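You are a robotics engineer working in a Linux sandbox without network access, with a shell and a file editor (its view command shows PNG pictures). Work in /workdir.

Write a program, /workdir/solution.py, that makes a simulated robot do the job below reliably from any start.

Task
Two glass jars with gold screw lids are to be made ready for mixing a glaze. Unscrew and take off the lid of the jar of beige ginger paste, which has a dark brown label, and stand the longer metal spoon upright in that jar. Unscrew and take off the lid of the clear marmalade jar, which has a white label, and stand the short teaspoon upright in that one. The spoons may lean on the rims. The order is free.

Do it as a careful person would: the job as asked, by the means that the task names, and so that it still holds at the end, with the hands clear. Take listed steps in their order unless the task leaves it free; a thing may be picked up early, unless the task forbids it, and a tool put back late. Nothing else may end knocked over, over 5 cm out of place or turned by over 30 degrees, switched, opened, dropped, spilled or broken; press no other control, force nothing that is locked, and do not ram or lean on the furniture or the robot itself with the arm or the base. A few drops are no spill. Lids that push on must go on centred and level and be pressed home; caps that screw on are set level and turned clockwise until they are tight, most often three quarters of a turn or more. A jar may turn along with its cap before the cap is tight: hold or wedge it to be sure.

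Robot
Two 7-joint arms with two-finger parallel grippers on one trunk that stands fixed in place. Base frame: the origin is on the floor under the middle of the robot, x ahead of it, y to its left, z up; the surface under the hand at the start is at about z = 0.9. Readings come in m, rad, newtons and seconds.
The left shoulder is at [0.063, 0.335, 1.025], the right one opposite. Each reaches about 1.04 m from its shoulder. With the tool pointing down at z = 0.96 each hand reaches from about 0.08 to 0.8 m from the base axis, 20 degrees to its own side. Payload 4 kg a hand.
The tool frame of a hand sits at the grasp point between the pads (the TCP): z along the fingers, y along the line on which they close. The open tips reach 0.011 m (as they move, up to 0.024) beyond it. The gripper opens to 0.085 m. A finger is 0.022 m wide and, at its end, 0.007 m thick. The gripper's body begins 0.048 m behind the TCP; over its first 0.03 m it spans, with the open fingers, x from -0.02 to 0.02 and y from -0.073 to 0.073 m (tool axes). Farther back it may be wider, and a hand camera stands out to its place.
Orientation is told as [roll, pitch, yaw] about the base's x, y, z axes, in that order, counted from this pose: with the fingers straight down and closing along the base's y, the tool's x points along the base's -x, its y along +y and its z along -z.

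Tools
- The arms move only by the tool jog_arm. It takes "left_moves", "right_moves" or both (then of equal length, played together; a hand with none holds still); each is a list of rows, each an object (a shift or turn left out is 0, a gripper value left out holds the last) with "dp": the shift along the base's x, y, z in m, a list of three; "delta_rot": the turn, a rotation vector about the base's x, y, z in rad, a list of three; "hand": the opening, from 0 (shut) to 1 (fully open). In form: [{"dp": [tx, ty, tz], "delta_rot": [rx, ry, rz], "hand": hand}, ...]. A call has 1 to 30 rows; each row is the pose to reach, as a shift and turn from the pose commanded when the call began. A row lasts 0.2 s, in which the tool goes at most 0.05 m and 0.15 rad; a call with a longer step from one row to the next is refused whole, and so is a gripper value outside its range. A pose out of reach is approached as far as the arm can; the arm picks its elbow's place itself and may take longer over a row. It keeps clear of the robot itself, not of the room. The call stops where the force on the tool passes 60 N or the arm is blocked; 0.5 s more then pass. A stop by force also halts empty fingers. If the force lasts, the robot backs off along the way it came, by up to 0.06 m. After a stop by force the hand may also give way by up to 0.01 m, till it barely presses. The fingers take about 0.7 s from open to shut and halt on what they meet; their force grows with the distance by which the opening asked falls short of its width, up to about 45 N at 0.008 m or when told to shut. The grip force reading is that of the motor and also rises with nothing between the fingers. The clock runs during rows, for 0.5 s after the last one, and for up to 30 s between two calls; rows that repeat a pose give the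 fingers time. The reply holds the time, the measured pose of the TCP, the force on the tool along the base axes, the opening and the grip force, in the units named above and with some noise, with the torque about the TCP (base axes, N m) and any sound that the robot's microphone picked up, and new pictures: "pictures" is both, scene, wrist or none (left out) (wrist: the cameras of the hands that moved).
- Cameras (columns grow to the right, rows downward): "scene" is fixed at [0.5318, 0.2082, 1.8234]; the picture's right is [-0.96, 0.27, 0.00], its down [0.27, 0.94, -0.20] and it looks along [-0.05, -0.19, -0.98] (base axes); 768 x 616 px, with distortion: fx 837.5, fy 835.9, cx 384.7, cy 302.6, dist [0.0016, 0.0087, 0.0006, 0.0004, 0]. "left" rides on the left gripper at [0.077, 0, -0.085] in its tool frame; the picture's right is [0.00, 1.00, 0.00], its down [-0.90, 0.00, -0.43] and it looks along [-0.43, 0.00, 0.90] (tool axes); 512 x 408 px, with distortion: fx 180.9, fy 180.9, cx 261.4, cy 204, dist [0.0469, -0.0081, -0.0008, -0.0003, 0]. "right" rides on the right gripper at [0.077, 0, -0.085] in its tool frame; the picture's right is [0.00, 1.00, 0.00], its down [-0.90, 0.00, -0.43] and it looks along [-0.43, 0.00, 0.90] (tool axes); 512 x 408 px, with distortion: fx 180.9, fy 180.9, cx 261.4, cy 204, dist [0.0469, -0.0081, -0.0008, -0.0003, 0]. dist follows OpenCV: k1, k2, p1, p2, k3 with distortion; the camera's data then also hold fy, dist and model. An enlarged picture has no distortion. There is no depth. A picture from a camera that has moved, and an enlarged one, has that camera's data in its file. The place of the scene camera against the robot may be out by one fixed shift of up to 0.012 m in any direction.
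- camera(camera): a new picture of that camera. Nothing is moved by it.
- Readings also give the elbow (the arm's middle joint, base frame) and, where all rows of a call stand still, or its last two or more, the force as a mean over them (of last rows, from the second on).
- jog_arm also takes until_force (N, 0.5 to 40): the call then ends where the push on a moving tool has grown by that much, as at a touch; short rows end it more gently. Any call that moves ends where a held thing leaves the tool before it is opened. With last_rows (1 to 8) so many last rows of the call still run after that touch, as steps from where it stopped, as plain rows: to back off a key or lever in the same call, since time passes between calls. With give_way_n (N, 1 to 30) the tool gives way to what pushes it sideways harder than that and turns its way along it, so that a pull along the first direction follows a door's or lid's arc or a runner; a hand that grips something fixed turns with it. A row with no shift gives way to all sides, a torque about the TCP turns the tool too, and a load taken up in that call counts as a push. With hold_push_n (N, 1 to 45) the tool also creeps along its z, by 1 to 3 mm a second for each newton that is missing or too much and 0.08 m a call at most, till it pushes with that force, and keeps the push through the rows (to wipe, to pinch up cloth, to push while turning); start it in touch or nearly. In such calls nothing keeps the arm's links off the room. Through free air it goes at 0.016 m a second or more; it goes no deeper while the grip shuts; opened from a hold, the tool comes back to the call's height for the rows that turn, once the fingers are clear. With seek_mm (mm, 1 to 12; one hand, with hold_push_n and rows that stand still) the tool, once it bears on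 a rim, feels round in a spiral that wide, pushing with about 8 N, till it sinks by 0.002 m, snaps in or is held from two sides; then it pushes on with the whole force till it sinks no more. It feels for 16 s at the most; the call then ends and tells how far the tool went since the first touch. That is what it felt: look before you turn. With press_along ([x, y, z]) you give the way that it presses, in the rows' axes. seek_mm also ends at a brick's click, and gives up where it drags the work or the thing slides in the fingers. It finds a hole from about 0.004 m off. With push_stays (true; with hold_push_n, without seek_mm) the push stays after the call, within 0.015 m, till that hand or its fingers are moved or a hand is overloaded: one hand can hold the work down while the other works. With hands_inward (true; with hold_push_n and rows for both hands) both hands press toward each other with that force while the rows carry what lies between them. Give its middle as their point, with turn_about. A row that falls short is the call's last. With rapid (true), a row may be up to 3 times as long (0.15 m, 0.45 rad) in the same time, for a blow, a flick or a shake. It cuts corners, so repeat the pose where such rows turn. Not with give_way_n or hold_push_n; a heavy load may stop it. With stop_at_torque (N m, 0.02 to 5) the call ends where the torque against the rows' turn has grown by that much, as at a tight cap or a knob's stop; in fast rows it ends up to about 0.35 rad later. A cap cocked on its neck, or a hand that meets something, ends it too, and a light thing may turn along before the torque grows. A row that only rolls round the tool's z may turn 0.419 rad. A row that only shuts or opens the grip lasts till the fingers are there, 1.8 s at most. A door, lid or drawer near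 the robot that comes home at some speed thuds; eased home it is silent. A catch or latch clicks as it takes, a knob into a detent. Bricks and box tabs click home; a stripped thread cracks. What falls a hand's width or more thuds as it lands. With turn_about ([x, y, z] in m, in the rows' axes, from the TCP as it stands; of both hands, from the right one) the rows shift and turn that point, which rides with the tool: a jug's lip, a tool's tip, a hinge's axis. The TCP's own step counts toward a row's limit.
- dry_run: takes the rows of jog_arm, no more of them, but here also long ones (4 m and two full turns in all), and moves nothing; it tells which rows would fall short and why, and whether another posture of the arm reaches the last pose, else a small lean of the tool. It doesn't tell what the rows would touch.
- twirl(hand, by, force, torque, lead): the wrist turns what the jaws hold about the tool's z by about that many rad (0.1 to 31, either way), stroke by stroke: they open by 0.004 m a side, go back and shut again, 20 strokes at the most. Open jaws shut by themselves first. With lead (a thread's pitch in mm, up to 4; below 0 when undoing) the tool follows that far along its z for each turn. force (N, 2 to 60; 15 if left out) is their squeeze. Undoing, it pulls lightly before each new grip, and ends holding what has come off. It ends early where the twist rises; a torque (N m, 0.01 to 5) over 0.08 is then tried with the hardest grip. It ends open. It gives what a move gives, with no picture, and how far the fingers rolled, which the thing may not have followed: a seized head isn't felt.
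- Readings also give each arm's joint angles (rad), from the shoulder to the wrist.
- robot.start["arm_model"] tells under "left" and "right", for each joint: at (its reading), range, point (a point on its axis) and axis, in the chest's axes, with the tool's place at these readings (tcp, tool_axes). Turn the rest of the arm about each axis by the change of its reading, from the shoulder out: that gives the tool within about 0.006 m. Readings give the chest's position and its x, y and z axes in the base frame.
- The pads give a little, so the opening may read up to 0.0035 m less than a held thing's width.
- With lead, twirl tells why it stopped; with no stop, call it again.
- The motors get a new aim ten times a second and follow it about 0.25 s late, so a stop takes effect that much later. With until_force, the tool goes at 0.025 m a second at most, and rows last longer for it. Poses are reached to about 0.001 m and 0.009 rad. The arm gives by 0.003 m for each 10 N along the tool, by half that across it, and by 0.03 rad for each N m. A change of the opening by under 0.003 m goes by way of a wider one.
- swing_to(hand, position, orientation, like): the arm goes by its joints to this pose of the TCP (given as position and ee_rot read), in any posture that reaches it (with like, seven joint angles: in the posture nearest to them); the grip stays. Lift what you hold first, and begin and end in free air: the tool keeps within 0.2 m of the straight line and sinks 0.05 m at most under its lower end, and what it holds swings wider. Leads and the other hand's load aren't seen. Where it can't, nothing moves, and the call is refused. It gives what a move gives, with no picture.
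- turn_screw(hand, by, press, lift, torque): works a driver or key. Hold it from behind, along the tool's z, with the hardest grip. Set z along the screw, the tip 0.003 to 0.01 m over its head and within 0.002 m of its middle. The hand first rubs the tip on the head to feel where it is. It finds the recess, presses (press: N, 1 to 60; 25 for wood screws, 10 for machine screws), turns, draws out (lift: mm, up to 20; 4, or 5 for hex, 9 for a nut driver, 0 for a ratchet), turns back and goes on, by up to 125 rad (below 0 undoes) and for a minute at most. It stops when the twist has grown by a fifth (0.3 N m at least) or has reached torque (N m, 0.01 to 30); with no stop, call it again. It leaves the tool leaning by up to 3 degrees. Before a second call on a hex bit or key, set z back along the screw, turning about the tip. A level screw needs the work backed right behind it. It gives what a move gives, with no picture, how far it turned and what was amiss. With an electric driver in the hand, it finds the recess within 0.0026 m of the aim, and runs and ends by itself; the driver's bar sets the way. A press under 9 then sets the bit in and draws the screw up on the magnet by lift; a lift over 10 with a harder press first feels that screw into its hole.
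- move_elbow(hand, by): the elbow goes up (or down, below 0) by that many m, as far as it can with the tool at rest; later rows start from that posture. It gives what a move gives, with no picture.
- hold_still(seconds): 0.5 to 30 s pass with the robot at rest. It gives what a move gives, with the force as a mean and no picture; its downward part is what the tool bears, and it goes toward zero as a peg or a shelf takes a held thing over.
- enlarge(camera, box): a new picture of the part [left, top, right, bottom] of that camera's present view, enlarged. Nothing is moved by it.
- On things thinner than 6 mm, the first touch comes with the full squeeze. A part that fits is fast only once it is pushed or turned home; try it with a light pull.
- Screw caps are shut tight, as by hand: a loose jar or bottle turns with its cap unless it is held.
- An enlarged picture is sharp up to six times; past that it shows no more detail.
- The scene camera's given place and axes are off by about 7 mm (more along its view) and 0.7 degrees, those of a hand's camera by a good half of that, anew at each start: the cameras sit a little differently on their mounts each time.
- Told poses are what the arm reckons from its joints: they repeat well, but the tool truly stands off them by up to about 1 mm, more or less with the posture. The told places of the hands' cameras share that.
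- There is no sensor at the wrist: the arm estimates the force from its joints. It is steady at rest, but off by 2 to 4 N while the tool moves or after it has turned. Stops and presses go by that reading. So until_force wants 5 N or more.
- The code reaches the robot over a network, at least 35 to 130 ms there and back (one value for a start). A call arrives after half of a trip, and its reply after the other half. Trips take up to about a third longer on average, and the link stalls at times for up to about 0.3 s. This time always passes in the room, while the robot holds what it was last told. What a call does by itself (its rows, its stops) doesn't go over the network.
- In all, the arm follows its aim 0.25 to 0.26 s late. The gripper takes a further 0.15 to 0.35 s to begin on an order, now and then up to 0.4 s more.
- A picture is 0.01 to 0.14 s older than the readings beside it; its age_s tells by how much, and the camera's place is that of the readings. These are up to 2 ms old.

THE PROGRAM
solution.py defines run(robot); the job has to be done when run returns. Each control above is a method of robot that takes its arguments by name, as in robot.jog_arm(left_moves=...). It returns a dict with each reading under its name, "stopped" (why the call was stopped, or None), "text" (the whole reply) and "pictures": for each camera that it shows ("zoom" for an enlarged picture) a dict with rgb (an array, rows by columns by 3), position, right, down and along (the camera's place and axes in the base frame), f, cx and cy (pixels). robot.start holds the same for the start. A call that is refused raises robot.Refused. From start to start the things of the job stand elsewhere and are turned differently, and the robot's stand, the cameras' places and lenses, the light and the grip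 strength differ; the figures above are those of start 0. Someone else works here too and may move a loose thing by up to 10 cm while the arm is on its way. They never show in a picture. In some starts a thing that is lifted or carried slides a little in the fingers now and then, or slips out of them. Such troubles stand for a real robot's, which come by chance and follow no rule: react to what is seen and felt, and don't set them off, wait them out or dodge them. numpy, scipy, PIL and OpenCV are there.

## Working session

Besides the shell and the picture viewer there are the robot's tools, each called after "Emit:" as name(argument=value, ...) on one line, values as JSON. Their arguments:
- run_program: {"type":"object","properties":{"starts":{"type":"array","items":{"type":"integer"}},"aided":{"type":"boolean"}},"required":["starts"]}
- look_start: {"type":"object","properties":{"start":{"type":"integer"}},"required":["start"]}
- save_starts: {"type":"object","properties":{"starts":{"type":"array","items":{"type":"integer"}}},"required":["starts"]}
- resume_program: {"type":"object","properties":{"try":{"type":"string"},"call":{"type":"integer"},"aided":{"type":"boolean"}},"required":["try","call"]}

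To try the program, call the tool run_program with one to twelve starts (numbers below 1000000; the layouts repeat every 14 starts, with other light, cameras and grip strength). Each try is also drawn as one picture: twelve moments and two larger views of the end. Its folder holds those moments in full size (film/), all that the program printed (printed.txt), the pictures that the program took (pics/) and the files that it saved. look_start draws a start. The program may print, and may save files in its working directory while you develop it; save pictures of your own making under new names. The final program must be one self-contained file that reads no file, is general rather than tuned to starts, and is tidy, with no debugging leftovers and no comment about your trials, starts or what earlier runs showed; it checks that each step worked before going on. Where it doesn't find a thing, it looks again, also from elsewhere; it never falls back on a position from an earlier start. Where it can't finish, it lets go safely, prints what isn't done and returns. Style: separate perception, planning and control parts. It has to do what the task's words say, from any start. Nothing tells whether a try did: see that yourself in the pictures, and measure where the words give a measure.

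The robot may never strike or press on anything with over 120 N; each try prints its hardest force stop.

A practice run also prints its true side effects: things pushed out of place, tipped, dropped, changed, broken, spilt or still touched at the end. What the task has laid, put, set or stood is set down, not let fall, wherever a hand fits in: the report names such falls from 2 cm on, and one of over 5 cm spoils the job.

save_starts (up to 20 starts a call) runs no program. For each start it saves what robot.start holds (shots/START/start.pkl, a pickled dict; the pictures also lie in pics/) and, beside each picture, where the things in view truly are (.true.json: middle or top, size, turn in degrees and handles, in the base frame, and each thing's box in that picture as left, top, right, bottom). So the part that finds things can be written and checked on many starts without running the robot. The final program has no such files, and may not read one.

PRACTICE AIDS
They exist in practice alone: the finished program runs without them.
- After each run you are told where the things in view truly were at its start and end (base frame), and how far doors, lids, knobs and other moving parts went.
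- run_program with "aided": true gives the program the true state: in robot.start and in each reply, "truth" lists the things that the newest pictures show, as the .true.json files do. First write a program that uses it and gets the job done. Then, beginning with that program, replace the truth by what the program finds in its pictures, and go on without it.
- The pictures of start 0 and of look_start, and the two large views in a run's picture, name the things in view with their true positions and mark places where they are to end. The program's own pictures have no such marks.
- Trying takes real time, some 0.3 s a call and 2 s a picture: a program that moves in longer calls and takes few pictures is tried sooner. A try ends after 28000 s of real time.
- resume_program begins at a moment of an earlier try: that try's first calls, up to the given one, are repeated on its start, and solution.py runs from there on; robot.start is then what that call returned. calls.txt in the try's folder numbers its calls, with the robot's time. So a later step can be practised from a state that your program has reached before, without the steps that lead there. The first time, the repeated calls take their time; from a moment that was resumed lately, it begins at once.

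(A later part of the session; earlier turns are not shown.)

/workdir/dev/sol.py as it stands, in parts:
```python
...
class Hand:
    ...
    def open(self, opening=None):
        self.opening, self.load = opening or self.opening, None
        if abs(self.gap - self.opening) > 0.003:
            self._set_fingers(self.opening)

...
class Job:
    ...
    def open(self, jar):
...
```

```bash
cd /workdir/runs; grep -n -i "blocked" 040_start59/calls.txt | head; wc -l 040_start59/calls.txt; head -3 040_start59/calls.txt | cut -c1-300; ls 040_start59 040_start59/film; python3 - <<'E'
from PIL import Image
ims=[Image.open(f'/workdir/runs/040_start{s}/film.png') for s in (56,57,58,59,60,62)]
print([i.size for i in ims])
E
```

```text
548 040_start59/calls.txt
1 7.7 s swing_to
2 10.6 s swing_to
3 13.5 s swing_to
040_start59:
calls.txt
film
film.png
pics
printed.txt
solution.py

040_start59/film:
00_0s.png
01_27s.png
02_62s.png
03_123s.png
04_157s.png
05_196s.png
06_273s.png
07_347s.png
08_434s.png
09_567s.png
10_813s.png
11_908s.png
[(1280, 1000), (1280, 1000), (1280, 1000), (1280, 1000), (1280, 1000), (1280, 1000)]
```

View /workdir/runs/040_start59/film.png

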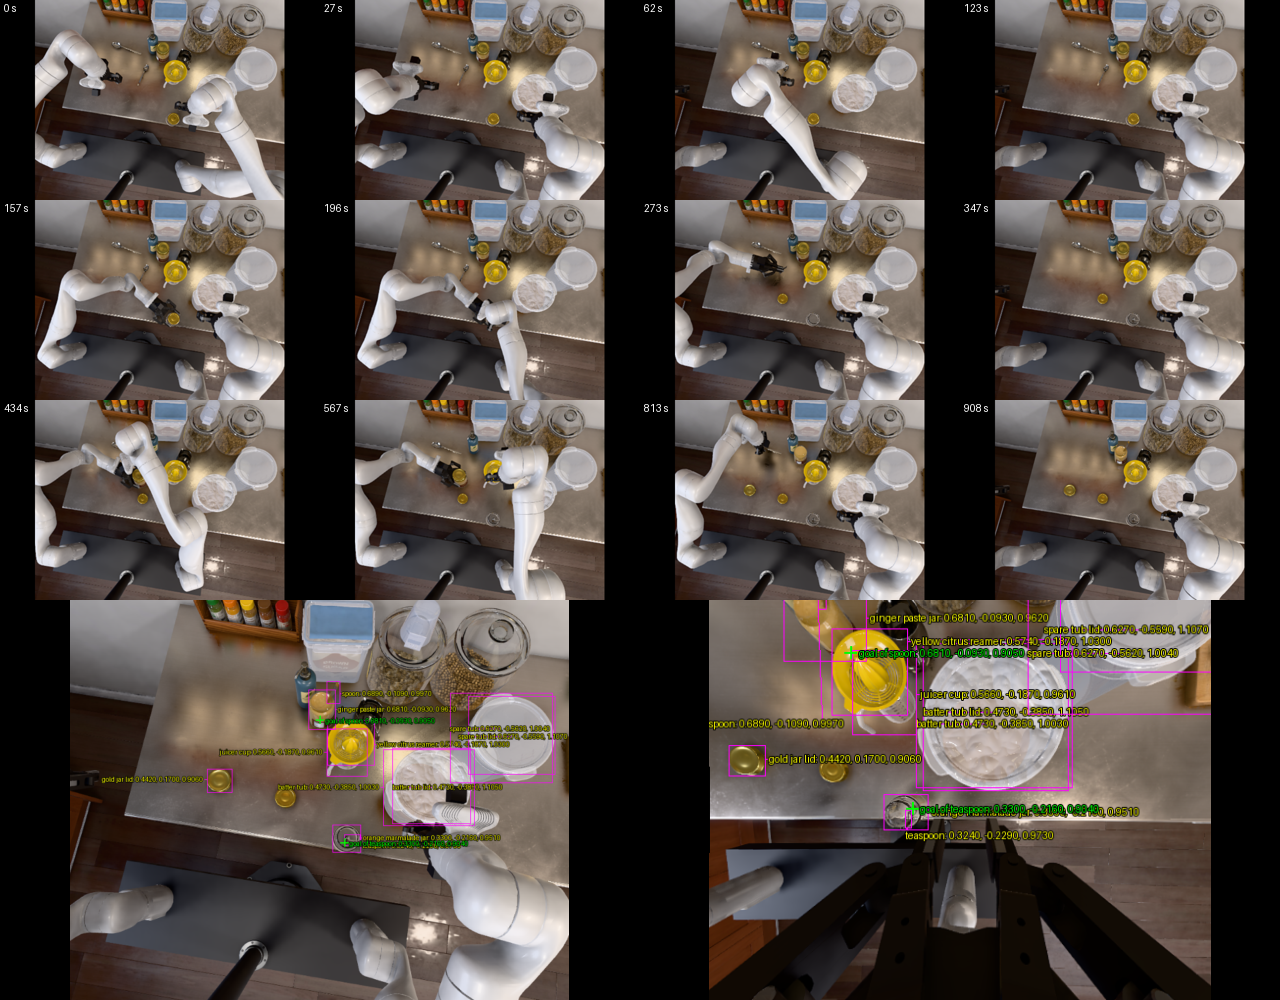

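```bash
cd /workdir/runs/040_start59; awk '$2>405 && $2<700' calls.txt | awk '{printf "%s:%s:%s  ", $1,$2,$4} END{print ""}' | fold -w 200; cat printed.txt; python3 - <<'E'
from PIL import Image
a=Image.open('film/08_434s.png');b=Image.open('film/09_567s.png')
print(a.size)
W=Image.new('RGB',(a.width*2,a.height));W.paste(a,(0,0));W.paste(b,(a.width,0));W.save('/workdir/dev/v59.png')
ims=[Image.open(f'/workdir/runs/040_start{s}/film.png').crop((70,600,570,1000)) for s in (56,57,58,59,60,62)]
W=Image.new('RGB',(1500,800))
for i,m in enumerate(ims): W.paste(m,(500*(i%3),400*(i//3)))
W.save('/workdir/dev/ends40.png')
E
```

```text
242:405.3:jog_arm  243:406.9:jog_arm  244:408.4:jog_arm  245:409.9:jog_arm  246:410.9:jog_arm  247:411.6:jog_arm  248:413.5:jog_arm  249:415.1:jog_arm  250:416.6:jog_arm  251:418.1:jog_arm  252:420.0:
jog_arm  253:421.5:jog_arm  254:423.1:jog_arm  255:424.6:jog_arm  256:425.9:jog_arm  257:427.4:jog_arm  258:428.7:jog_arm  259:430.6:jog_arm  260:433.8:jog_arm  261:435.5:swing_to  262:439.3:swing_to 
 263:443.0:swing_to  264:445.6:swing_to  265:448.2:swing_to  266:449.2:swing_to  267:450.0:jog_arm  268:450.0:camera  269:451.0:jog_arm  270:451.0:camera  271:452.0:jog_arm  272:452.0:camera  273:453.
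3:jog_arm  274:453.4:camera  275:455.1:jog_arm  276:455.1:camera  277:456.8:jog_arm  278:456.9:camera  279:457.9:jog_arm  280:458.0:camera  281:459.9:jog_arm  282:459.9:camera  283:462.7:swing_to  284
:464.6:swing_to  285:465.4:jog_arm  286:465.4:camera  287:466.4:jog_arm  288:466.4:camera  289:467.6:jog_arm  290:467.6:camera  291:468.8:jog_arm  292:468.8:camera  293:470.1:jog_arm  294:470.1:camera
  295:472.9:swing_to  296:475.6:swing_to  297:476.9:swing_to  298:477.7:jog_arm  299:477.7:camera  300:479.4:jog_arm  301:479.4:camera  302:481.2:jog_arm  303:481.2:camera  304:483.1:jog_arm  305:483.
1:camera  306:484.1:jog_arm  307:484.1:camera  308:485.8:jog_arm  309:485.9:camera  310:486.8:jog_arm  311:486.9:camera  312:488.8:jog_arm  313:488.8:camera  314:490.8:swing_to  315:492.9:swing_to  31
6:493.6:jog_arm  317:493.7:camera  318:495.4:jog_arm  319:495.4:camera  320:496.7:jog_arm  321:496.8:camera  322:497.9:jog_arm  323:498.0:camera  324:499.9:jog_arm  325:499.9:camera  326:502.7:swing_t
o  327:505.4:swing_to  328:537.4:swing_to  329:539.5:swing_to  330:540.2:jog_arm  331:540.2:enlarge  332:542.4:jog_arm  333:542.4:enlarge  334:546.3:swing_to  335:552.1:swing_to  336:556.1:swing_to  3
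37:556.8:jog_arm  338:556.9:enlarge  339:558.7:jog_arm  340:558.8:enlarge  341:560.8:jog_arm  342:560.8:enlarge  343:562.5:jog_arm  344:564.4:jog_arm  345:567.0:swing_to  346:568.9:swing_to  347:569.7
:jog_arm  348:573.0:jog_arm  349:574.9:jog_arm  350:576.4:jog_arm  351:578.5:jog_arm  352:580.2:jog_arm  353:581.4:jog_arm  354:582.1:jog_arm  355:585.3:jog_arm  356:587.0:jog_arm  357:590.9:jog_arm  
358:595.0:swing_to  359:599.1:swing_to  360:601.7:swing_to  361:604.3:swing_to  362:605.7:swing_to  363:606.5:jog_arm  364:606.5:camera  365:608.2:jog_arm  366:608.2:camera  367:610.0:jog_arm  368:610
.0:camera  369:611.9:jog_arm  370:611.9:camera  371:613.0:jog_arm  372:613.1:camera  373:614.8:jog_arm  374:614.8:camera  375:616.5:jog_arm  376:616.6:camera  377:618.5:jog_arm  378:618.5:camera  379:
621.3:swing_to  380:623.3:swing_to  381:624.0:jog_arm  382:624.0:camera  383:625.1:jog_arm  384:625.1:camera  385:626.3:jog_arm  386:626.4:camera  387:627.5:jog_arm  388:627.5:camera  389:628.7:jog_ar
m  390:628.7:camera  391:631.6:swing_to  392:634.3:swing_to  393:635.9:swing_to  394:636.7:jog_arm  395:636.7:camera  396:638.4:jog_arm  397:638.5:camera  398:639.4:jog_arm  399:639.4:camera  400:640.
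6:jog_arm  401:640.6:camera  402:641.7:jog_arm  403:641.8:camera  404:643.5:jog_arm  405:643.5:camera  406:644.5:jog_arm  407:644.5:camera  408:646.4:jog_arm  409:646.5:camera  410:649.2:swing_to  411
:651.2:swing_to  412:652.0:jog_arm  413:652.0:camera  414:653.0:jog_arm  415:653.0:camera  416:654.3:jog_arm  417:654.3:camera  418:655.6:jog_arm  419:655.7:camera  420:657.0:jog_arm  421:657.0:camera
  422:659.9:swing_to  423:662.6:swing_to  424:694.6:swing_to  425:696.7:swing_to  426:697.4:jog_arm  427:697.5:enlarge  428:699.6:jog_arm  429:699.6:enlarge  
the marmalade jar is open
the teaspoon stands in the marmalade jar
setback: the right hand fell short: stopped in row 1 (right hand): the arm was blocked; the commanded pose is now the measured one
setback: the right hand fell short: stopped in row 1 (right hand): the arm was blocked; the commanded pose is now the measured one
the ginger paste jar is open
the long spoon stands in the ginger paste jar
both jars are ready
(640, 400)
```

View /workdir/dev/v59.png

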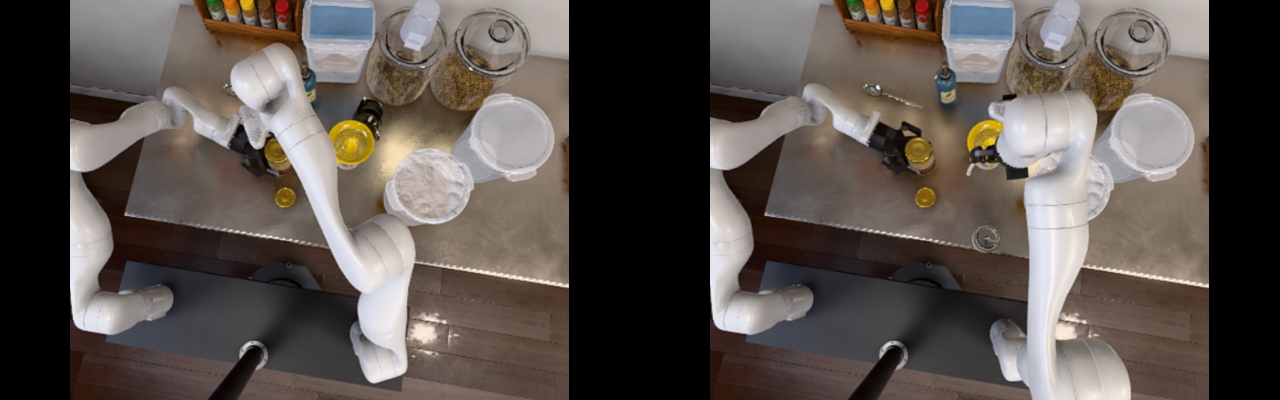

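View /workdir/dev/ends40.png

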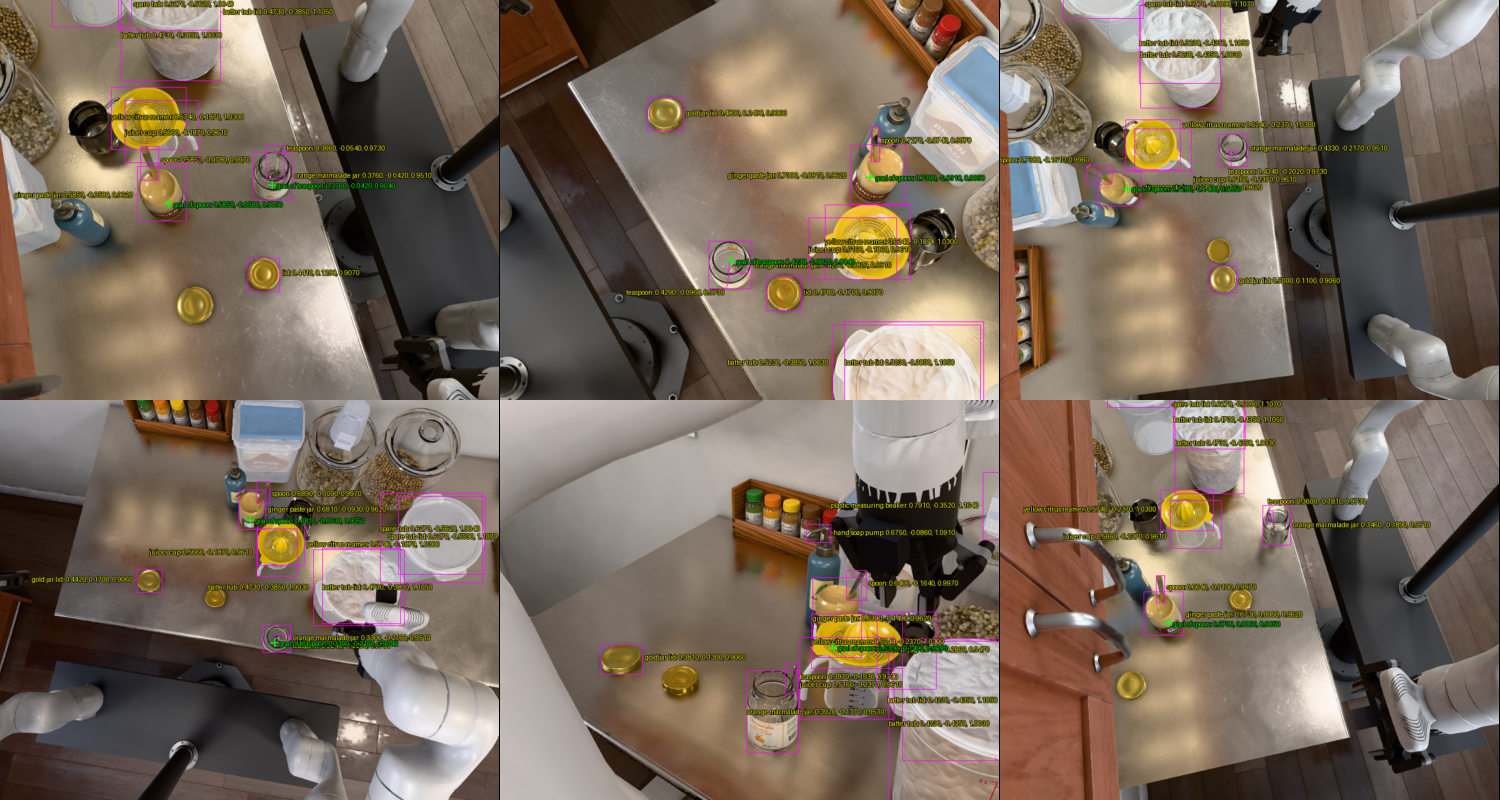

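```bash
cd /workdir; grep -n "^def \|^class \|    def " solution.py | sed -n '95,200p' | awk -F'def ' '{printf "%s%s | ", $1,$2}' | tr -s ' ' | fold -w 220; echo; awk '/def unscrew/,/^    def [a-z_]*zzz/' solution.py | head -130; sed -n '225,262p' runs/040_start59/calls.txt | tr '\n' ';'
```

```text
856:crowding(room): | 861:clear_of(ways, other): | 868:cheapest_first(ways): | 872:best_pair(firsts, seconds_for, purpose, count=25): | 881:class Planner: | 887: __init__(self, arms): | 898: park_pose(side): | 901: _room
(self, centres, radii, other_arm, touching=()): | 906: ways(self, side, options, tool_balls, touching=(), near=None, other_arm=None): | 930: route(self, side, start, goal, tool_balls, other_arm): | 937: spare_room(postur
es): | 942: is_clear(first, second): | 966:straightened(route, is_clear): | 980:approach(grasp, *distances): | 985:supposing(thing, field, value): | 995:plan_opening(planner, jar): | 1017:corridor_room(scene, jar, goals,
 ignore=()): | 1024:plan_carrying(planner, jar, goal): | 1042:plan_work_spot(planner, jar): | 1060:spot_costs(scene, *places): | 1066:plan_putting_down(planner, side, joints, load, other_arm, keep_away): | 1091:plan_pick
s(planner, side, spoon): | 1107:end_pinch(spoon, slant, camera_out): | 1114:standing_poses(jar, facing, pinch): | 1125:plan_watches(planner, side, jar): | 1141:plan_watch(planner, jar): | 1148:plan_standing(planner, side
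, jar, pinch, watches, count=25): | 1150: partners(standing): | 1160:plan_spoon(planner, jar): | 1183:plan_drags(planner, spoon, shift): | 1198:plan_dragging(planner, jar): | 1217:plan_hand_over(planner, side, joints, lo
ad, spoon, pinches, standing): | 1232: takings(offer): | 1248:class Hand: | 1251: __init__(self, robot, side, readings): | 1266: pose(self): | 1273: joints(self): | 1277: gap(self): | 1280: tool_balls(self): | 1283: ball
s(self): | 1286: _read(self, name): | 1289: _call(self, control, **arguments): | 1297: _arrived(self, goal, reply): | 1305: _fell_short(self): | 1308: move(self, goal, speed=0.12, guarded=False): | 1321: go(self, goal, s
peed=0.12, guarded=False): | 1326: swing(self, joints): | 1348: distance_from(self, joints): | 1353: _set_fingers(self, opening): | 1358: open(self, opening=None): | 1363: shut(self): | 1368: shut_on(self, name, least, m
ost): | 1372: carry(self, load, width): | 1377: check_load(self): | 1382: let_go(self, opening=None): | 1388: picture(self, point=None, size=None): | 1400:class Body: | 1403: __init__(self, robot): | 1408: other(self, ha
nd): | 1411: travel(self, hand, posture): | 1422: park(self, hand): | 1425: park_both(self): | 1433: begin(self, way, opening=None): | 1442: reach(self, way, steps, opening, look): | 1453: put_down(self, hand, keep_away=
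()): | 1464: shot(self, hand, point=None, size=None): | 1473: view_of(hand, shot): | 1477: view(self, hand, point, size): | 1492:class Lookout: | 1495: __init__(self, body, jars): | 1499: survey(self): | 1512: _hold_at(s
elf, hand, position, tilt, by_joints): | 1518: _views_of(self, hand, offset): | 1531: _find_jars(self, views): | 1537: _find_spoons(self, views, border): | 1555: _close_views(self, point, across): | 1565: look_at_jar(sel
f, hand, jar): | 1572: jar_tracker(self, jar): | 1576: look(hand): | 1581: spoon_tracker(self, spoon): | 1585: look(hand): | 1594: look_at_held(self, holder, spoon, hands): | 1602: sees_standing(self, watch, jar): | 1612
:small_move(first, second, name): | 1626:class Job: | 1630: __init__(self, robot): | 1635: do(self): | 1647: try_to_prepare(self, jar, again): | 1658: prepare(self, jar): | 1669: clear_hands(self, keep_pinched=False): | 
1689: open(self, jar): | 1716: grip_jar(hand, jar): | 1723: unscrew(twister, holder, stroke, jar): | 1725: rises_alone(height): | 1743: put_back(self, jar): | 1750: carry(self, jar, goal): | 1768: stand_spoon(self, jar):
 | 1787: drag(self, spoon, way): | 1799: pick(self, spoon, way): | 1807: hand_over(self, giver, spoon, pinches, standing): | 1813: look(hand): | 1826: lower_into(self, hand, jar): | 1835: poses_as_seen(): | 1856:run(robo
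t): | 
    def unscrew(twister, holder, stroke, jar):
        """Turn the lid stroke by stroke until a light pull raises it without the jar."""
        def rises_alone(height):
            before = twister.pose[2, 3] - holder.pose[2, 3]
            twister.go(shifted(stroke[-1], height * UP), speed=0.02)
            return twister.pose[2, 3] - holder.pose[2, 3] > before + 0.0035

        sweep = angle_between(stroke[0], stroke[-1])
        for _ in range(int(4 * np.pi / sweep)):
            twister.shut_on("lid", 2 * jar.lid_radius - 0.003, 2 * jar.lid_radius + 0.003)
            for pose in stroke[1:]:
                twister.go(pose)
            if all(rises_alone(height) for height in (0.007, 0.014, 0.021)):
                return
            twister.go(stroke[-1])
            twister.open()
            for pose in stroke[-2::-1]:
                twister.go(pose)
        raise Setback(f"the lid of the {jar.name} does not come off")

    def put_back(self, jar):
        """Carry the jar home, but for a finger's breadth that keeps it off its neighbours."""
        away = jar.place - jar.home
        if np.linalg.norm(away) > 0.025:
            self.carry(jar, jar.home + 0.018 * away / np.linalg.norm(away))
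        jar.home = None

    def carry(self, jar, goal):
        way = plan_carrying(self.planner, jar, goal)
        hand, poses = self.body.reach(way, 2, WIDE, self.lookout.jar_tracker(jar))
        self.grip_jar(hand, jar)
        jar.home = jar.place if jar.home is None else jar.home
        grasp, lifted = poses[2:4]
        try:
            hand.go(lifted, speed=0.04)
            hand.go(shifted(lifted, goal - jar.place), guarded=True)
        finally:
            jar.place = at_height(jar.place + (hand.pose - grasp)[:3, 3], COUNTER)
            hand.move(shifted(hand.aim, (grasp - hand.aim)[2, 3] * UP), guarded=True)
        hand.let_go()
        self.lookout.look_at_jar(hand, jar)
        self.body.park(hand)

    # ---------------------------------------------------------------- spoons

    def stand_spoon(self, jar):
        spoon = jar.spoon
        carrier = next((hand for hand in self.body.hands.values() if hand.load), None)
        if carrier is None and spoon.pose is not None:
            try:
                picking, pinches, standing = plan_spoon(self.planner, jar)
            except Setback:
                self.drag(spoon, plan_dragging(self.planner, jar))
                picking, pinches, standing = plan_spoon(self.planner, jar)
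            carrier = self.hand_over(self.pick(spoon, picking), spoon, pinches, standing)
        if carrier:
            watch = self.lower_into(carrier, jar)
        else:
            watch = plan_watch(self.planner, jar)
        spoon.standing = self.lookout.sees_standing(watch, jar)
        if not spoon.standing:
            raise Setback(f"the {spoon.name} is not to be seen in the {jar.name}")
        print(f"the {spoon.name} stands in the {jar.name}")

    def drag(self, spoon, way):
        """Slide a spoon into the open under a light push; the look before the pick tells whether it came along."""
        _, touch, *_, end, _ = way.poses
        hand = self.body.begin(way, DRAG_OPENING)
        hand.engaged = True
        hand.move(shifted(touch, -0.007 * UP), guarded=True)
        hand.go(shifted(hand.pose, -0.002 * UP))
        hand.go(shifted(hand.aim, (end - touch)[:3, 3]), speed=0.05)
        spoon.pose = shifted(spoon.pose, (end - touch)[:3, 3])
        hand.let_go()
        self.body.park(hand)

    def pick(self, spoon, way):
        hand, poses = self.body.reach(way, 3, PICK_OPENING, self.lookout.spoon_tracker(spoon))
        hand.shut_on(spoon.name, 0.025 * spoon.length, 0.013)
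        hand.carry(Load(spoon.name, np.linalg.inv(hand.aim) @ spoon.pose, spoon.balls()), hand.gap)
        spoon.pose = None
        hand.go(poses[4], speed=0.05)
        return hand

    def hand_over(self, giver, spoon, pinches, standing):
        """Pass the spoon to the other hand, which can hold it by the very end; give that hand."""
        offer, taking = plan_hand_over(self.planner, giver.side, giver.joints, giver.load, spoon, pinches, standing)
        self.body.begin(offer)
        planned = giver.aim @ giver.load.pose

        def look(hand):
            self.lookout.look_at_held(giver, spoon, [giver, hand])
            return giver.aim @ giver.load.pose @ np.linalg.inv(planned)

        taker, _ = self.body.reach(taking, 2, TAKE_OPENING, look)
        giver.check_load()
        taker.shut_on(spoon.name, 0.0015, 0.006)
        in_hand = np.linalg.inv(taker.aim) @ giver.aim @ giver.load.pose
        taker.carry(Load(spoon.name, in_hand, spoon.balls(), pinched=True), taker.gap)
        giver.let_go()
        self.body.park(giver)
        return taker

    def lower_into(self, hand, jar):
        """Stand the held spoon in the jar, watched by the other hand; give the watching way."""
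        standing, watch = plan_standing(self.planner, hand.side, jar, np.linalg.inv(hand.load.pose),
                                        plan_watches(self.planner, OTHER[hand.side], jar))
        facing = bearing((standing.poses[0] @ hand.load.pose)[:3, 2])
        look_at_jar = self.lookout.jar_tracker(jar)
        self.body.begin(standing)
        watcher = self.body.begin(watch, WIDE)

        def poses_as_seen():
            look_at_jar(watcher)
            self.lookout.look_at_held(hand, jar.spoon, [watcher])
            return standing_poses(jar, facing, np.linalg.inv(hand.load.pose))

        for step in range(2):
            hand.go(poses_as_seen()[step], guarded=True)
        hover, mouth, down, _ = poses_as_seen()
        # Once it is past the rim the spoon stays in the jar: drawn out again, it would drip.
        hand.engaged = True
        if not hand.move(down, guarded=True) and hand.pose[2, 3] > mouth[2, 3] - 0.02:
            hand.go(hover, speed=0.05)
            hand.engaged = False
            raise Setback(f"the {jar.spoon.name} met the rim of the {jar.name}")
        if hand.pose[2, 3] > down[2, 3] + 0.005:
            hand.move(down, guarded=True)
        hand.let_go(PICK_OPENING)
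        self.body.park(hand)
225 374.9 s jog_arm;226 374.9 s enlarge;227 377.5 s swing_to;228 382.7 s swing_to;229 386.7 s swing_to;230 387.4 s jog_arm;231 387.5 s enlarge;232 389.2 s jog_arm;233 389.3 s enlarge;234 391.1 s jog_arm;235 391.2 s enlarge;236 393.0 s jog_arm;237 394.7 s jog_arm;238 397.3 s swing_to;239 399.1 s swing_to;240 399.8 s jog_arm;241 403.3 s jog_arm;242 405.3 s jog_arm;243 406.9 s jog_arm;244 408.4 s jog_arm;245 409.9 s jog_arm;246 410.9 s jog_arm;247 411.6 s jog_arm;248 413.5 s jog_arm;249 415.1 s jog_arm;250 416.6 s jog_arm;251 418.1 s jog_arm;252 420.0 s jog_arm;253 421.5 s jog_arm;254 423.1 s jog_arm;255 424.6 s jog_arm;256 425.9 s jog_arm;257 427.4 s jog_arm;258 428.7 s jog_arm;259 430.6 s jog_arm;260 433.8 s jog_arm;261 435.5 s swing_to;262 439.3 s swing_to;
```

```bash
cd /workdir; sed -n '1286,1386p;1626,1722p' solution.py
```

```text
    def _read(self, name):
        return np.array(self.readings[f"{self.side}_{name}"])

    def _call(self, control, **arguments):
        try:
            reply = getattr(self.robot, control)(**arguments)
        except self.robot.Refused as refusal:
            raise Setback(f"{control} was refused: {refusal}") from None
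        self.readings.update(reply)
        return reply

    def _arrived(self, goal, reply):
        """Note the new commanded pose; tell whether the call ran to its goal."""
        arrived = (not reply["stopped"] and np.linalg.norm((goal - self.pose)[:3, 3]) < 0.012
                   and angle_between(goal, self.pose) < 0.08)
        self.aim = goal if arrived else self.pose
        self.check_load()
        return arrived

    def _fell_short(self):
        return Setback(f"the {self.side} hand fell short: {self.readings['stopped'] or 'out of reach'}")

    def move(self, goal, speed=0.12, guarded=False):
        """Go straight to a pose; tell whether the tool got there."""
        shift = goal[:3, 3] - self.aim[:3, 3]
        turn = Rotation.from_matrix(goal[:3, :3] @ self.aim[:3, :3].T).as_rotvec()
        count = int(np.ceil(max(np.linalg.norm(shift) / (0.2 * speed), np.linalg.norm(turn) / 0.12, 1)))
        if count > 30:
            halfway = shifted(turned(self.aim, turn / 2, self.aim[:3, 3]), shift / 2)
            return self.move(halfway, speed, guarded) and self.move(goal, speed, guarded)
        rows = [{"dp": list(shift * share), "delta_rot": list(turn * share)}
                for share in np.arange(1, count + 1) / count]
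        guard = {"until_force": GUARD} if guarded else {}
        return self._arrived(goal, self._call("jog_arm", **{f"{self.side}_moves": rows}, **guard))

    def go(self, goal, speed=0.12, guarded=False):
        """Go straight to a pose that has to be reached; a hand that has given way needs a second move."""
        if not self.move(goal, speed, guarded) and (self.readings["stopped"] or not self.move(goal, speed, guarded)):
            raise self._fell_short()

    def swing(self, joints):
        """Go by the joints to a posture, in legs short enough to keep to the straight way.

        Tell whether the arm kept to it; it goes no further after a leg that ends in another posture."""
        start = self.joints
        legs = int(np.ceil(max(np.abs(joints - start)[:6].max() / 0.8, 1)))
        for first, last in itertools.pairwise(np.linspace(start, joints, legs + 1)):
            *on_the_way, goal = self.arm.forward(np.linspace(first, last, 5)[1:])[0]
            angles = Rotation.from_matrix(goal[:3, :3] @ TOOL_DOWN).as_euler("xyz")
            try:
                reply = self._call("swing_to", hand=self.side, position=list(goal[:3, 3]),
                                   orientation=list(angles), like=list(last))
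            except Setback:
                for pose in (*on_the_way, goal):
                    self.go(pose)
            else:
                if not self._arrived(goal, reply):
                    raise self._fell_short()
            if self.distance_from(last) > 0.015:
                return False
        return True

    def distance_from(self, joints):
        """The farthest that a part of the arm is from where it would be in this posture."""
        now, there = self.arm.balls(np.array([self.joints, joints]), self.tool_balls())[0]
        return np.linalg.norm(now - there, axis=1).max()

    def _set_fingers(self, opening):
        reply = self._call("jog_arm", **{f"{self.side}_moves": [{"hand": opening / WIDE}]})
        if reply["stopped"]:
            self.aim = self.pose

    def open(self, opening=None):
        self.opening, self.load = opening or self.opening, None
        if abs(self.gap - self.opening) > 0.003:
            self._set_fingers(self.opening)

    def shut(self):
        """Shut the fingers; give the gap at which they end."""
        self._set_fingers(0.0)
        return self.gap

    def shut_on(self, name, least, most):
        if not least < self.shut() < most:
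            raise Setback(f"the {self.side} hand did not get hold of the {name} (gap {self.gap:.4f})")

    def carry(self, load, width):
        """Note that the hand is free to take away a load that it has gripped at this width."""
        self.load, self._least_gap, self.engaged = load, max(width - 0.008, 0.0015), False
        self.check_load()

    def check_load(self):
        if self.load and self.gap < self._least_gap:
            name, self.load = self.load.name, None
            raise Setback(f"the {name} slipped out of the {self.side} hand")

    def let_go(self, opening=None):
        """Open the fingers and draw them back."""
        self.open(opening)
        self.engaged = False
        self.go(backed(self.aim, 0.065), guarded=True)
class Job:
    ROUNDS = 3
    TRIES_IN_A_ROW = 3      # for one jar, before the other has its turn

    def __init__(self, robot):
        self.body, self.jars = Body(robot), jars_of_the_job()
        self.planner, self.lookout = self.body.planner, Lookout(self.body, self.jars)
        self._up_to_date = False

    def do(self):
        """Work until both jars are ready or the tries are used up; give what is not done."""
        for turn, jar, attempt in itertools.product(range(self.ROUNDS), self.jars, range(self.TRIES_IN_A_ROW)):
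            if jar.undone():
                self.planner.variety = 0.5 * max(turn * self.TRIES_IN_A_ROW + attempt - 1, 0)
                self.try_to_prepare(jar, again=attempt > 0)
        for _ in range(self.TRIES_IN_A_ROW):
            with suppress(*MISHAPS):
                self.clear_hands()
                break
        return [step for jar in self.jars for step in jar.undone()]

    def try_to_prepare(self, jar, again):
        try:
            if not self._up_to_date:
                self.clear_hands(keep_pinched=again)
                self.lookout.survey()
                self._up_to_date = True
            self.prepare(jar)
        except MISHAPS as mishap:
            print(f"setback: {mishap}")
            self._up_to_date = False

    def prepare(self, jar):
        if jar.place is None:
            raise Setback(f"the {jar.name} is not to be seen")
        if jar.closed:
            self.clear_hands()
            self.open(jar)
        if jar.home is not None:
            self.put_back(jar)
        if not jar.spoon.standing:
            self.stand_spoon(jar)

    def clear_hands(self, keep_pinched=False):
        """Let go of everything gently and park; a spoon that is ready to be stood may stay held."""
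        hands = self.body.hands.values()
        for hand in hands:
            with suppress(Setback):
                hand.check_load()
            with suppress(Setback):
                if hand.engaged and not hand.load:
                    hand.let_go()
                elif not hand.load:
                    hand.open()
        for hand in hands:
            if hand.load and not (keep_pinched and hand.load.pinched):
                with suppress(Setback):
                    self.body.park(self.body.other(hand))
                self.body.put_down(hand)
        self.body.park_both()

    # ---------------------------------------------------------------- jars

    def open(self, jar):
        try:
            twisting, holding = plan_opening(self.planner, jar)
        except Setback:
            self.carry(jar, plan_work_spot(self.planner, jar))
            twisting, holding = plan_opening(self.planner, jar)
        planned = jar.place
        holder, _ = self.body.reach(holding, 3, WIDE, self.lookout.jar_tracker(jar))
        self.grip_jar(holder, jar)
        twister, (_, *stroke, lifted) = self.body.reach(twisting, 1, WIDE,
                                                        lambda _: shifted(np.eye(4), jar.place - planned))
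        jar.lid_in_doubt = True
        self.unscrew(twister, holder, stroke, jar)
        jar.closed = False
        underside = shifted(np.eye(4), jar.place + (jar.lid_bottom - 0.004) * UP)
        twister.carry(Load("lid", np.linalg.inv(stroke[0]) @ underside, jar.lid_balls()), 2 * jar.lid_radius)
        twister.go(lifted)
        holder.let_go()
        with suppress(Setback):
            self.body.park(holder)
        in_use = [other.place for other in self.jars if other.closed and other.place is not None]
        in_use += [] if jar.home is None else [jar.home, (jar.home + jar.place) / 2]
        jar.lid_place, jar.lid_in_doubt = self.body.put_down(twister, in_use), False
        self.body.park_both()
        print(f"the {jar.name} is open")

    @staticmethod
    def grip_jar(hand, jar):
        """Shut a hand on the jar's body, which draws the jar to the middle between the pads."""
        hand.shut_on(jar.name, 2 * jar.radius - 0.007, 2 * jar.radius + 0.003)
        across = hand.pose[:3, 1] * (1, 1, 0)
        jar.place = jar.place - across * ((jar.place - hand.pose[:3, 3]) @ across)

    @staticmethod
```

```bash
cd /workdir; cmp solution.py dev/final_040.py && cat > solution.py <<'E'
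from PIL import Image
def run(robot):
    print(robot.start["text"])
    for name in ("scene", "left", "right"):
        reply = robot.camera(camera=name)
        Image.fromarray(reply["pictures"][name]["rgb"]).save(f"probe_{name}.png")
E
```

```text
(no output)
```

Emit:
resume_program(try="040_start59", call=353)

```text
start 59: the program ran to its end; ended at 582 s after 3 calls; force stops 0; side effects: ginger jar was pushed out of place; ginger jar is still touched; ginger jar/cap is still touched; picture: runs/041_start59/film.png
truly, at the start (base frame, m): ginger paste jar middle [0.694, -0.103, 0.962], turned -70.0 degrees; spoon middle [0.712, 0.122, 0.909], turned 80.0 degrees; orange marmalade jar middle [0.329, -0.215, 0.951], turned 83.0 degrees; teaspoon middle [0.563, -0.004, 0.907], turned -16.0 degrees; jam jar top [0.329, -0.215, 0.904], turned 83.0 degrees; lid middle [0.329, -0.215, 0.999], turned 83.0 degrees; batter tub lid middle [0.473, -0.385, 1.105], turned -90.0 degrees; batter tub middle [0.473, -0.385, 1.003], turned -90.0 degrees; yellow citrus reamer middle [0.574, -0.187, 1.03], turned -90.0 degrees; juicer cup middle [0.566, -0.187, 0.961], turned -90.0 degrees; hand soap pump middle [0.725, -0.036, 1.091], slid to -0.0 (shut 0.0, open 0.012); gold jar lid middle [0.694, -0.103, 1.022], turned -70.0 degrees; hand soap bottle middle [0.733, -0.04, 0.986], turned -65.0 degrees; steel milk jug middle [0.669, -0.236, 0.947], turned -150.0 degrees; spare tub lid middle [0.627, -0.559, 1.107], turned -90.0 degrees; spare tub middle [0.627, -0.562, 1.004], turned -90.0 degrees
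truly, at the end (base frame, m): ginger paste jar middle [0.52, 0.01, 0.965], turned -25.0 degrees; spoon middle [0.712, 0.122, 0.909], turned 80.0 degrees; orange marmalade jar middle [0.33, -0.216, 0.951], turned 83.0 degrees; teaspoon middle [0.324, -0.229, 0.973], turned 57.0 degrees; jam jar top [0.33, -0.216, 0.904], turned 83.0 degrees; gold jar lid middle [0.52, 0.017, 1.026], turned 46.0 degrees; lid middle [0.422, -0.029, 0.907], turned 127.0 degrees; yellow citrus reamer middle [0.574, -0.187, 1.03], turned -90.0 degrees; juicer cup middle [0.566, -0.187, 0.961], turned -90.0 degrees; hand soap pump middle [0.725, -0.036, 1.091], slid to -0.0 (shut 0.0, open 0.012); hand soap bottle middle [0.733, -0.04, 0.986], turned -65.0 degrees; steel milk jug middle [0.669, -0.236, 0.947], turned -150.0 degrees; front lid clip middle [0.788, -0.116, 1.1], turned to 0.0 degrees (shut 0.0, open 110.0); left lid clip middle [0.841, -0.019, 1.1], turned to 0.0 degrees (shut 0.0, open 110.0); brown sugar bag middle [0.844, -0.109, 0.992], turned -83.0 degrees; tall food box middle [0.852, -0.108, 1.007], turned -83.0 degrees
truly, parts that move: hand soap pump slides from 0 (shut) to 12 (open) mm: -0 at the start, -0 to -0 on the way, -0 at the end; front lid clip turns from 0 (shut) to 110 (open) degrees: 0 at the start, 0 to 0 on the way, 0 at the end; left lid clip turns from 0 (shut) to 110 (open) degrees: 0 at the start, 0 to 0 on the way, 0 at the end; right wall cupboard door turns from 0 (shut) to 108 (open) degrees: 0 at the start, 0 to 0 on the way, 0 at the end; right lid clip turns from 0 (shut) to 110 (open) degrees: 0 at the start, 0 to 0 on the way, 0 at the end
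time: 581.4
left_position: [0.5197, 0.0072, 0.9597]
left_ee_rot: [-0.114, 1.326, 1.199]
left_ft_force: [0.3, 0.7, -0.8]
left_torque: [0.08, -0.08, -0.07]
left_finger_gap: 0.0735
left_gripper_force: 41.2
left_joint angles: [-0.033, 0.939, -0.157, 1.522, -1.183, 1.414, 2.463]
left_elbow: [0.3979, 0.347, 1.274]
right_position: [0.5425, -0.0221, 1.0359]
right_ee_rot: [0.019, -0.087, -1.035]
right_ft_force: [1.5, 1.4, 1.2]
right_torque: [-0.13, 0.1, 0.06]
right_finger_gap: 0.0
right_gripper_force: 36.4
right_joint angles: [0.466, 0.674, -0.333, 0.963, 0.295, 1.532, 1.367]
right_elbow: [0.296, -0.218, 1.3551]
right joints allow a turn about the tool's z of: [4.887, -1.92]
chest position: [0.0002, 0.0, 1.0247]
chest axes: [[1.0, 0.0, 0.0], [0.0, 1.0, 0.0001], [0.0, -0.0001, 1.0]]
stops so far: 2
stopped in row 1 (right hand): the arm was blocked; the commanded pose is now the measured one
```

```bash
cd /workdir; cp dev/final_040.py solution.py; wc -l solution.py; ls -d runs/041*; ls runs/041*
```

```text
1858 solution.py
runs/041_start59
calls.txt
film
film.png
pics
printed.txt
probe_left.png
probe_right.png
probe_scene.png
solution.py
```

```bash
cd /workdir; python3 - <<'E'
from PIL import Image
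d='runs/041_start59/'
a,b,c=[Image.open(d+f'probe_{n}.png') for n in('scene','left','right')]
W=Image.new('RGB',(768+512,816));W.paste(a,(0,0));W.paste(b,(768,0));W.paste(c,(768,408));W.save('dev/v59.png')
E
sed -n '856,1016p' solution.py; grep -n "def balls" -B2 -A22 solution.py | sed -n '1,90p'; grep -n "^[A-Z_]* = " solution.py | sed -n '1,60p'
```

```text
def crowding(room):
    """Cost of passing something with this much room."""
    return 0.008 / np.clip(room - 0.003, 0.001, 0.04)


def clear_of(ways, other):
    """Those ways that keep clear of a way of the other hand, cheapest first."""
    gaps = [gap_between(way.centres, way.radii, other.centres, other.radii).min() for way in ways]
    return cheapest_first(replace(way, cost=way.cost + crowding(gap))
                          for way, gap in zip(ways, gaps) if gap > Planner.LEAST_ROOM)


def cheapest_first(ways):
    return sorted(ways, key=lambda way: way.cost)


def best_pair(firsts, seconds_for, purpose, count=25):
    """The cheapest pair of ways among the first few; `seconds_for` gives the partners of a way."""
    pairs = ((first, second) for first in firsts for second in seconds_for(first)[:1])
    pairs = list(itertools.islice(pairs, count))
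    if not pairs:
        raise Setback(f"there is no room to {purpose}")
    return min(pairs, key=lambda pair: pair[0].cost + pair[1].cost)


class Planner:
    """Finds ways and routes on which an arm keeps clear of the scene and of the other arm."""

    LEAST_ROOM = 0.006      # on ways, which are gone slowly and with a guard on the force
    ROUTE_ROOM = 0.02       # on routes between them

    def __init__(self, arms):
        self.arms, self.scene = arms, UnseenScene()
        self.variety = 0.0      # random share of the costs, so that a step is not tried alike twice
        self._random = np.random.default_rng(0)
        columns = [(*arm.shoulder - depth * UP, 0.065) for arm in arms.values() for depth in (0, 0.08, 0.16)]
        mast = [(-0.04, 0.0, z, 0.08) for z in np.arange(0.85, 1.7, 0.1)]
        self._trunk = np.array(columns + mast)
        self.parked = {side: arm.solve(self.park_pose(side)[None, None])[0][0, 0]
                       for side, arm in arms.items()}

    @staticmethod
    def park_pose(side):
        return leaning_pose(mirrored(side, (0.35, 0.35, 1.24)), np.pi, 0.35)

    def _room(self, centres, radii, other_arm, touching=()):
        return np.minimum.reduce([self.scene.room(centres, radii, touching),
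                                  gap_between(centres, radii, self._trunk[:, :3], self._trunk[:, 3]),
                                  gap_between(centres, radii, *other_arm)])

    def ways(self, side, options, tool_balls, touching=(), near=None, other_arm=None):
        """The options (cost, poses) that this hand can follow, cheapest first.

        It may come right up to the things named in `touching`. Postures like `near` are preferred.
        The other arm counts as parked unless its balls are given."""
        costs, paths = (np.array(column) for column in zip(*options))
        centres, radii = transform(paths, tool_balls[:, :3]), tool_balls[:, 3]
        free = ((self.scene.room(centres, radii, touching).min(1) > self.LEAST_ROOM)
                & (self.scene.room(centres, radii).min(1) > -0.003))
        if not free.any():
            return []
        arm, costs, paths = self.arms[side], costs[free], paths[free]
        postures, able = arm.solve(paths)
        able &= arm.can_swing_to(postures[:, 0])
        centres, radii = arm.balls(postures.reshape(-1, 7), tool_balls)
        centres = centres.reshape(*paths.shape[:2], -1, 3)
        other_arm = other_arm or self.arms[OTHER[side]].balls(self.parked[OTHER[side]][None], hand_balls(WIDE))
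        room = self._room(centres, radii, other_arm, touching).min(1)
        travel = np.abs(postures[:, 0] - (self.parked[side] if near is None else near)).sum(1)
        costs = (costs + crowding(room) + 0.1 / np.maximum(arm.slack(postures), 0.01) + 0.08 * travel
                 + self.variety * self._random.random(len(costs)))
        return cheapest_first(Way(side, paths[index], postures[index], centres[index], radii, costs[index])
                              for index in np.flatnonzero(able & (room > self.LEAST_ROOM)))

    def route(self, side, start, goal, tool_balls, other_arm):
        """Postures to swing through from `start` to `goal`, the goal included."""
        arm = self.arms[side]
        levers = np.array([0.8, 0.8, 0.6, 0.6, 0.4, 0.4, 0.2])      # about how far a radian moves the arm
        ends = np.array([start, goal])
        end_room = self._room(*arm.balls(ends, tool_balls), other_arm)

        def spare_room(postures):
            ramp = end_room - 0.003 + 0.05 * cdist(postures * levers, ends * levers)
            wanted = np.minimum(ramp.min(1), self.ROUTE_ROOM)
            return self._room(*arm.balls(postures, tool_balls), other_arm) - wanted

        def is_clear(first, second):
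            postures = np.linspace(first, second, int(np.abs(second - first) @ levers / 0.015) + 2)
            return all((spare_room(some) > 0).all() for some in (postures[::5], postures))

        if is_clear(start, goal):
            return [goal]
        # Chains of clear legs grow from both ends until some of them can be joined.
        trees, routes = ([[start]], [[goal]]), []
        for attempt in range(2000):
            growing = int(len(trees[1]) < len(trees[0]))
            centre = (start + (goal - start) * self._random.random() if attempt % 2
                      else trees[growing][self._random.integers(len(trees[growing]))][-1])
            stop = centre + self._random.normal(size=7) * 0.7 * self._random.random() ** 2
            nearest = [min(chains, key=lambda chain: np.abs(chain[-1] - stop) @ levers) for chains in trees]
            allowed = arm.slack(stop[None]) > arm.LIMIT_MARGIN and arm.can_swing_to(stop)
            if allowed and is_clear(nearest[growing][-1], stop):
                trees[growing].append(nearest[growing] + [stop])
                if is_clear(nearest[1 - growing][-1], stop):
                    routes.append(straightened(nearest[0] + [stop] + nearest[1][::-1], is_clear))
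            if routes and (len(routes) > 7 or attempt > 200):
                return min(routes, key=lambda route: (np.abs(np.diff(route, axis=0)) @ levers + 0.1).sum())[1:]
        raise Setback(f"there is no free route for the {side} arm")


def straightened(route, is_clear):
    """The route without the stops that can be left out."""
    if len(route) < 3:
        return route
    onward = next((index for index in range(len(route) - 1, 1, -1) if is_clear(route[0], route[index])), 1)
    return route[:1] + straightened(route[onward:], is_clear)


ALL_ROUND = np.radians(np.arange(0, 360, 15))
DRAG_OPENING, PICK_OPENING, TAKE_OPENING = 0.001, 0.03, 0.05
JAR_FLOOR = 0.005
SPOTS = np.array([(x, y, COUNTER) for x in np.arange(0.3, 0.8, 0.02) for y in np.arange(-0.45, 0.46, 0.02)])


def approach(grasp, *distances):
    return [backed(grasp, distance) for distance in distances] + [grasp]


@contextmanager
def supposing(thing, field, value):
    """Plan as if a thing were elsewhere, or nowhere."""
    true_value = getattr(thing, field)
    setattr(thing, field, value)
    try:
        yield
    finally:
        setattr(thing, field, true_value)


def plan_opening(planner, jar):
    """Ways for the hand that turns the lid and for the one that holds the jar.

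    The turning way is: hover, grasp, three steps of one stroke, lid lifted."""
    holds, twists = [], []
    for toward, tilt, height in itertools.product(ALL_ROUND, np.radians([68, 76, 84]), (0.042, 0.058)):
        palm = PALM_DEPTH * np.sin(tilt) - PALM_HALF_WIDTH * np.cos(tilt)
        grasp = backed(leaning_pose(jar.place + height * UP, toward, tilt), max(jar.radius + 0.004 - palm, 0))
        holds.append((0.0, approach(grasp, 0.09, 0.06, 0.03)))
    for toward, tilt, stroke, camera_above in itertools.product(
            ALL_ROUND, np.radians([0, 15, 30, 45, 60]), np.radians([90, 60, 40]), (True, False)):
        grasp = leaning_pose(jar.place, toward, tilt, camera_above)
        grasp = shifted(grasp, (jar.lid_bottom - 0.003 + tip_depth(grasp, 2 * jar.lid_radius)) * UP)
        steps = [shifted(turned(grasp, angle * UP, jar.place), jar.lead * angle * UP)
                 for angle in np.linspace(0, stroke, 4)]
        twists.append((tilt + 1.2 / stroke, [backed(grasp, 0.07), *steps, shifted(steps[-1], 0.035 * UP)]))
    holding, twisting = ({side: planner.ways(side, options, hand_balls(WIDE), [jar.name]) for side in SIDES}
                         for options in (holds, twists))
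    return best_pair(cheapest_first(twisting["left"] + twisting["right"]),
                     lambda twist: clear_of(holding[OTHER[twist.side]], twist), f"open the {jar.name}")


174-        return segments(np.vstack([self.edge, self.edge[::-1] * [1, -1, 1]]), step=step)
175-
176:    def balls(self):
177-        shares = np.linspace(0.08, 0.98, 13)
178-        widths = np.interp(shares * self.length, *self.edge.T[:2])
179-        return np.array([[*self.point(share), width + 0.001] for share, width in zip(shares, widths)])
180-
181-
182-@dataclass
183-class Jar:
184-    """Heights are counted from the counter."""
185-    name: str
186-    radius: float
187-    label: tuple                # heights of two plain edges of its label
188-    open_ring: tuple            # radius and height of the plainest ring that shows when it is open
189-    filled: bool
190-    rim: float
191-    rim_radius: float
192-    lid_radius: float
193-    lid_bottom: float
194-    lid_top: float
195-    lead: float                 # rise of the lid per radian
196-    spoon: Spoon
197-    place: np.ndarray = None
198-    home: np.ndarray = None     # where it belongs, while it stands elsewhere to be opened
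--
239-    pinched: bool = False   # a spoon, held flat by the end of its handle
240-
241:    def balls(self):
242-        return np.column_stack([transform(self.pose, self.own_balls[:, :3]), self.own_balls[:, 3]])
243-
244-
245-def jars_of_the_job():
246-    return [Jar("marmalade jar", radius=0.036, label=(0.0085, 0.063), open_ring=(0.026, 0.102), filled=False,
247-                rim=0.103, rim_radius=0.028, lid_radius=0.0305, lid_bottom=0.092, lid_top=0.106,
248-                lead=0.0008, spoon=Spoon("teaspoon", 0.14)),
249-            Jar("ginger paste jar", radius=0.0375, label=(0.0165, 0.0595), open_ring=(0.0343, 0.103), filled=True,
250-                rim=0.125, rim_radius=0.032, lid_radius=0.0345, lid_bottom=0.117, lid_top=0.128,
251-                lead=0.0015, spoon=Spoon("long spoon", 0.189))]
252-
253-
254-# ======================================================================================
255-# Perception
256-# ======================================================================================
257-
258-class View:
259-    """A picture without distortion, with the place that it was taken from.
260-
261-    `balls` (centres, radii) cover the robot; what lies behind them counts as not seen."""
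262-
263-    def __init__(self, picture, origin, balls=None):
--
824-        return postures[..., 1] > -self.LEAN_BACK
825-
826:    def balls(self, joints, tool_balls):
827-        """Centres (n, m, 3) and radii (m) of balls that cover the arm and what is on its tool."""
828-        tool, points, axes = self.forward(joints)
829-        shoulder, elbow, wrist = points[:, 1], points[:, 3], points[:, 5]
830-        links = [shoulder + (elbow - shoulder) * share for share in (0.4, 0.6, 0.8)]
831-        links += [elbow + (wrist - elbow) * share for share in (0.0, 0.2, 0.4, 0.6, 0.8)]
832-        links += [wrist + axes[:, 5] * side for side in (-0.03, 0.03)]
833-        radii = [0.06] * 3 + [0.08, 0.065, 0.055, 0.055, 0.06] + [0.05] * 2
834-        return (np.concatenate([transform(tool, tool_balls[:, :3]), np.stack(links, 1)], 1),
835-                np.concatenate([tool_balls[:, 3], radii]))
836-
837-
838-@dataclass
839-class Way:
840-    """A run of tool poses for one hand, with the arm's posture and covering balls at each."""
841-    side: str
842-    poses: np.ndarray
843-    postures: np.ndarray
844-    centres: np.ndarray
845-    radii: np.ndarray
846-    cost: float
847-
848-
--
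1281-        return np.vstack([hand_balls(self.gap)] + ([self.load.balls()] if self.load else []))
1282-
1283:    def balls(self):
1284-        return self.arm.balls(self.joints[None], self.tool_balls())
1285-
1286-    def _read(self, name):
1287-        return np.array(self.readings[f"{self.side}_{name}"])
1288-
1289-    def _call(self, control, **arguments):
1290-        try:
1291-            reply = getattr(self.robot, control)(**arguments)
1292-        except self.robot.Refused as refusal:
26:COUNTER = 0.9                               # height of the work surface
27:UP = np.array([0.0, 0.0, 1.0])
28:TOOL_DOWN = np.diag([-1.0, 1.0, -1.0])      # tool axes at roll = pitch = yaw = 0
29:WIDE = 0.085                                # full opening of a gripper
30:PAD_HALF_WIDTH = 0.011
32:CAMERA = np.array([0.077, 0.0, -0.085])     # place of a hand's camera in the tool frame
33:SIDES = ("left", "right")
34:OTHER = {"left": "right", "right": "left"}
126:WRIST_BALLS = np.array(
139:SPOON_SHAPE = np.array([
489:CELL = 0.002
974:ALL_ROUND = np.radians(np.arange(0, 360, 15))
976:JAR_FLOOR = 0.005
977:SPOTS = np.array([(x, y, COUNTER) for x in np.arange(0.3, 0.8, 0.02) for y in np.arange(-0.45, 0.46, 0.02)])
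1245:GUARD = 12.0        # the push (N) that ends a move close to things
1486:COUNTER_STATIONS = 0.35, [(0.35, 0.32, 1.22), (0.41, 0.27, 1.21), (0.36, 0.21, 1.2), (0.44, 0.18, 1.22),
1488:WALL_STATIONS = 1.3, [(0.45, 0.06, 1.33), (0.46, 0.1, 1.39), (0.45, 0.15, 1.31), (0.46, 0.21, 1.37),
1623:MISHAPS = (Setback, ValueError, cv2.error)      # the last two come from a picture that shows nothing usable
```

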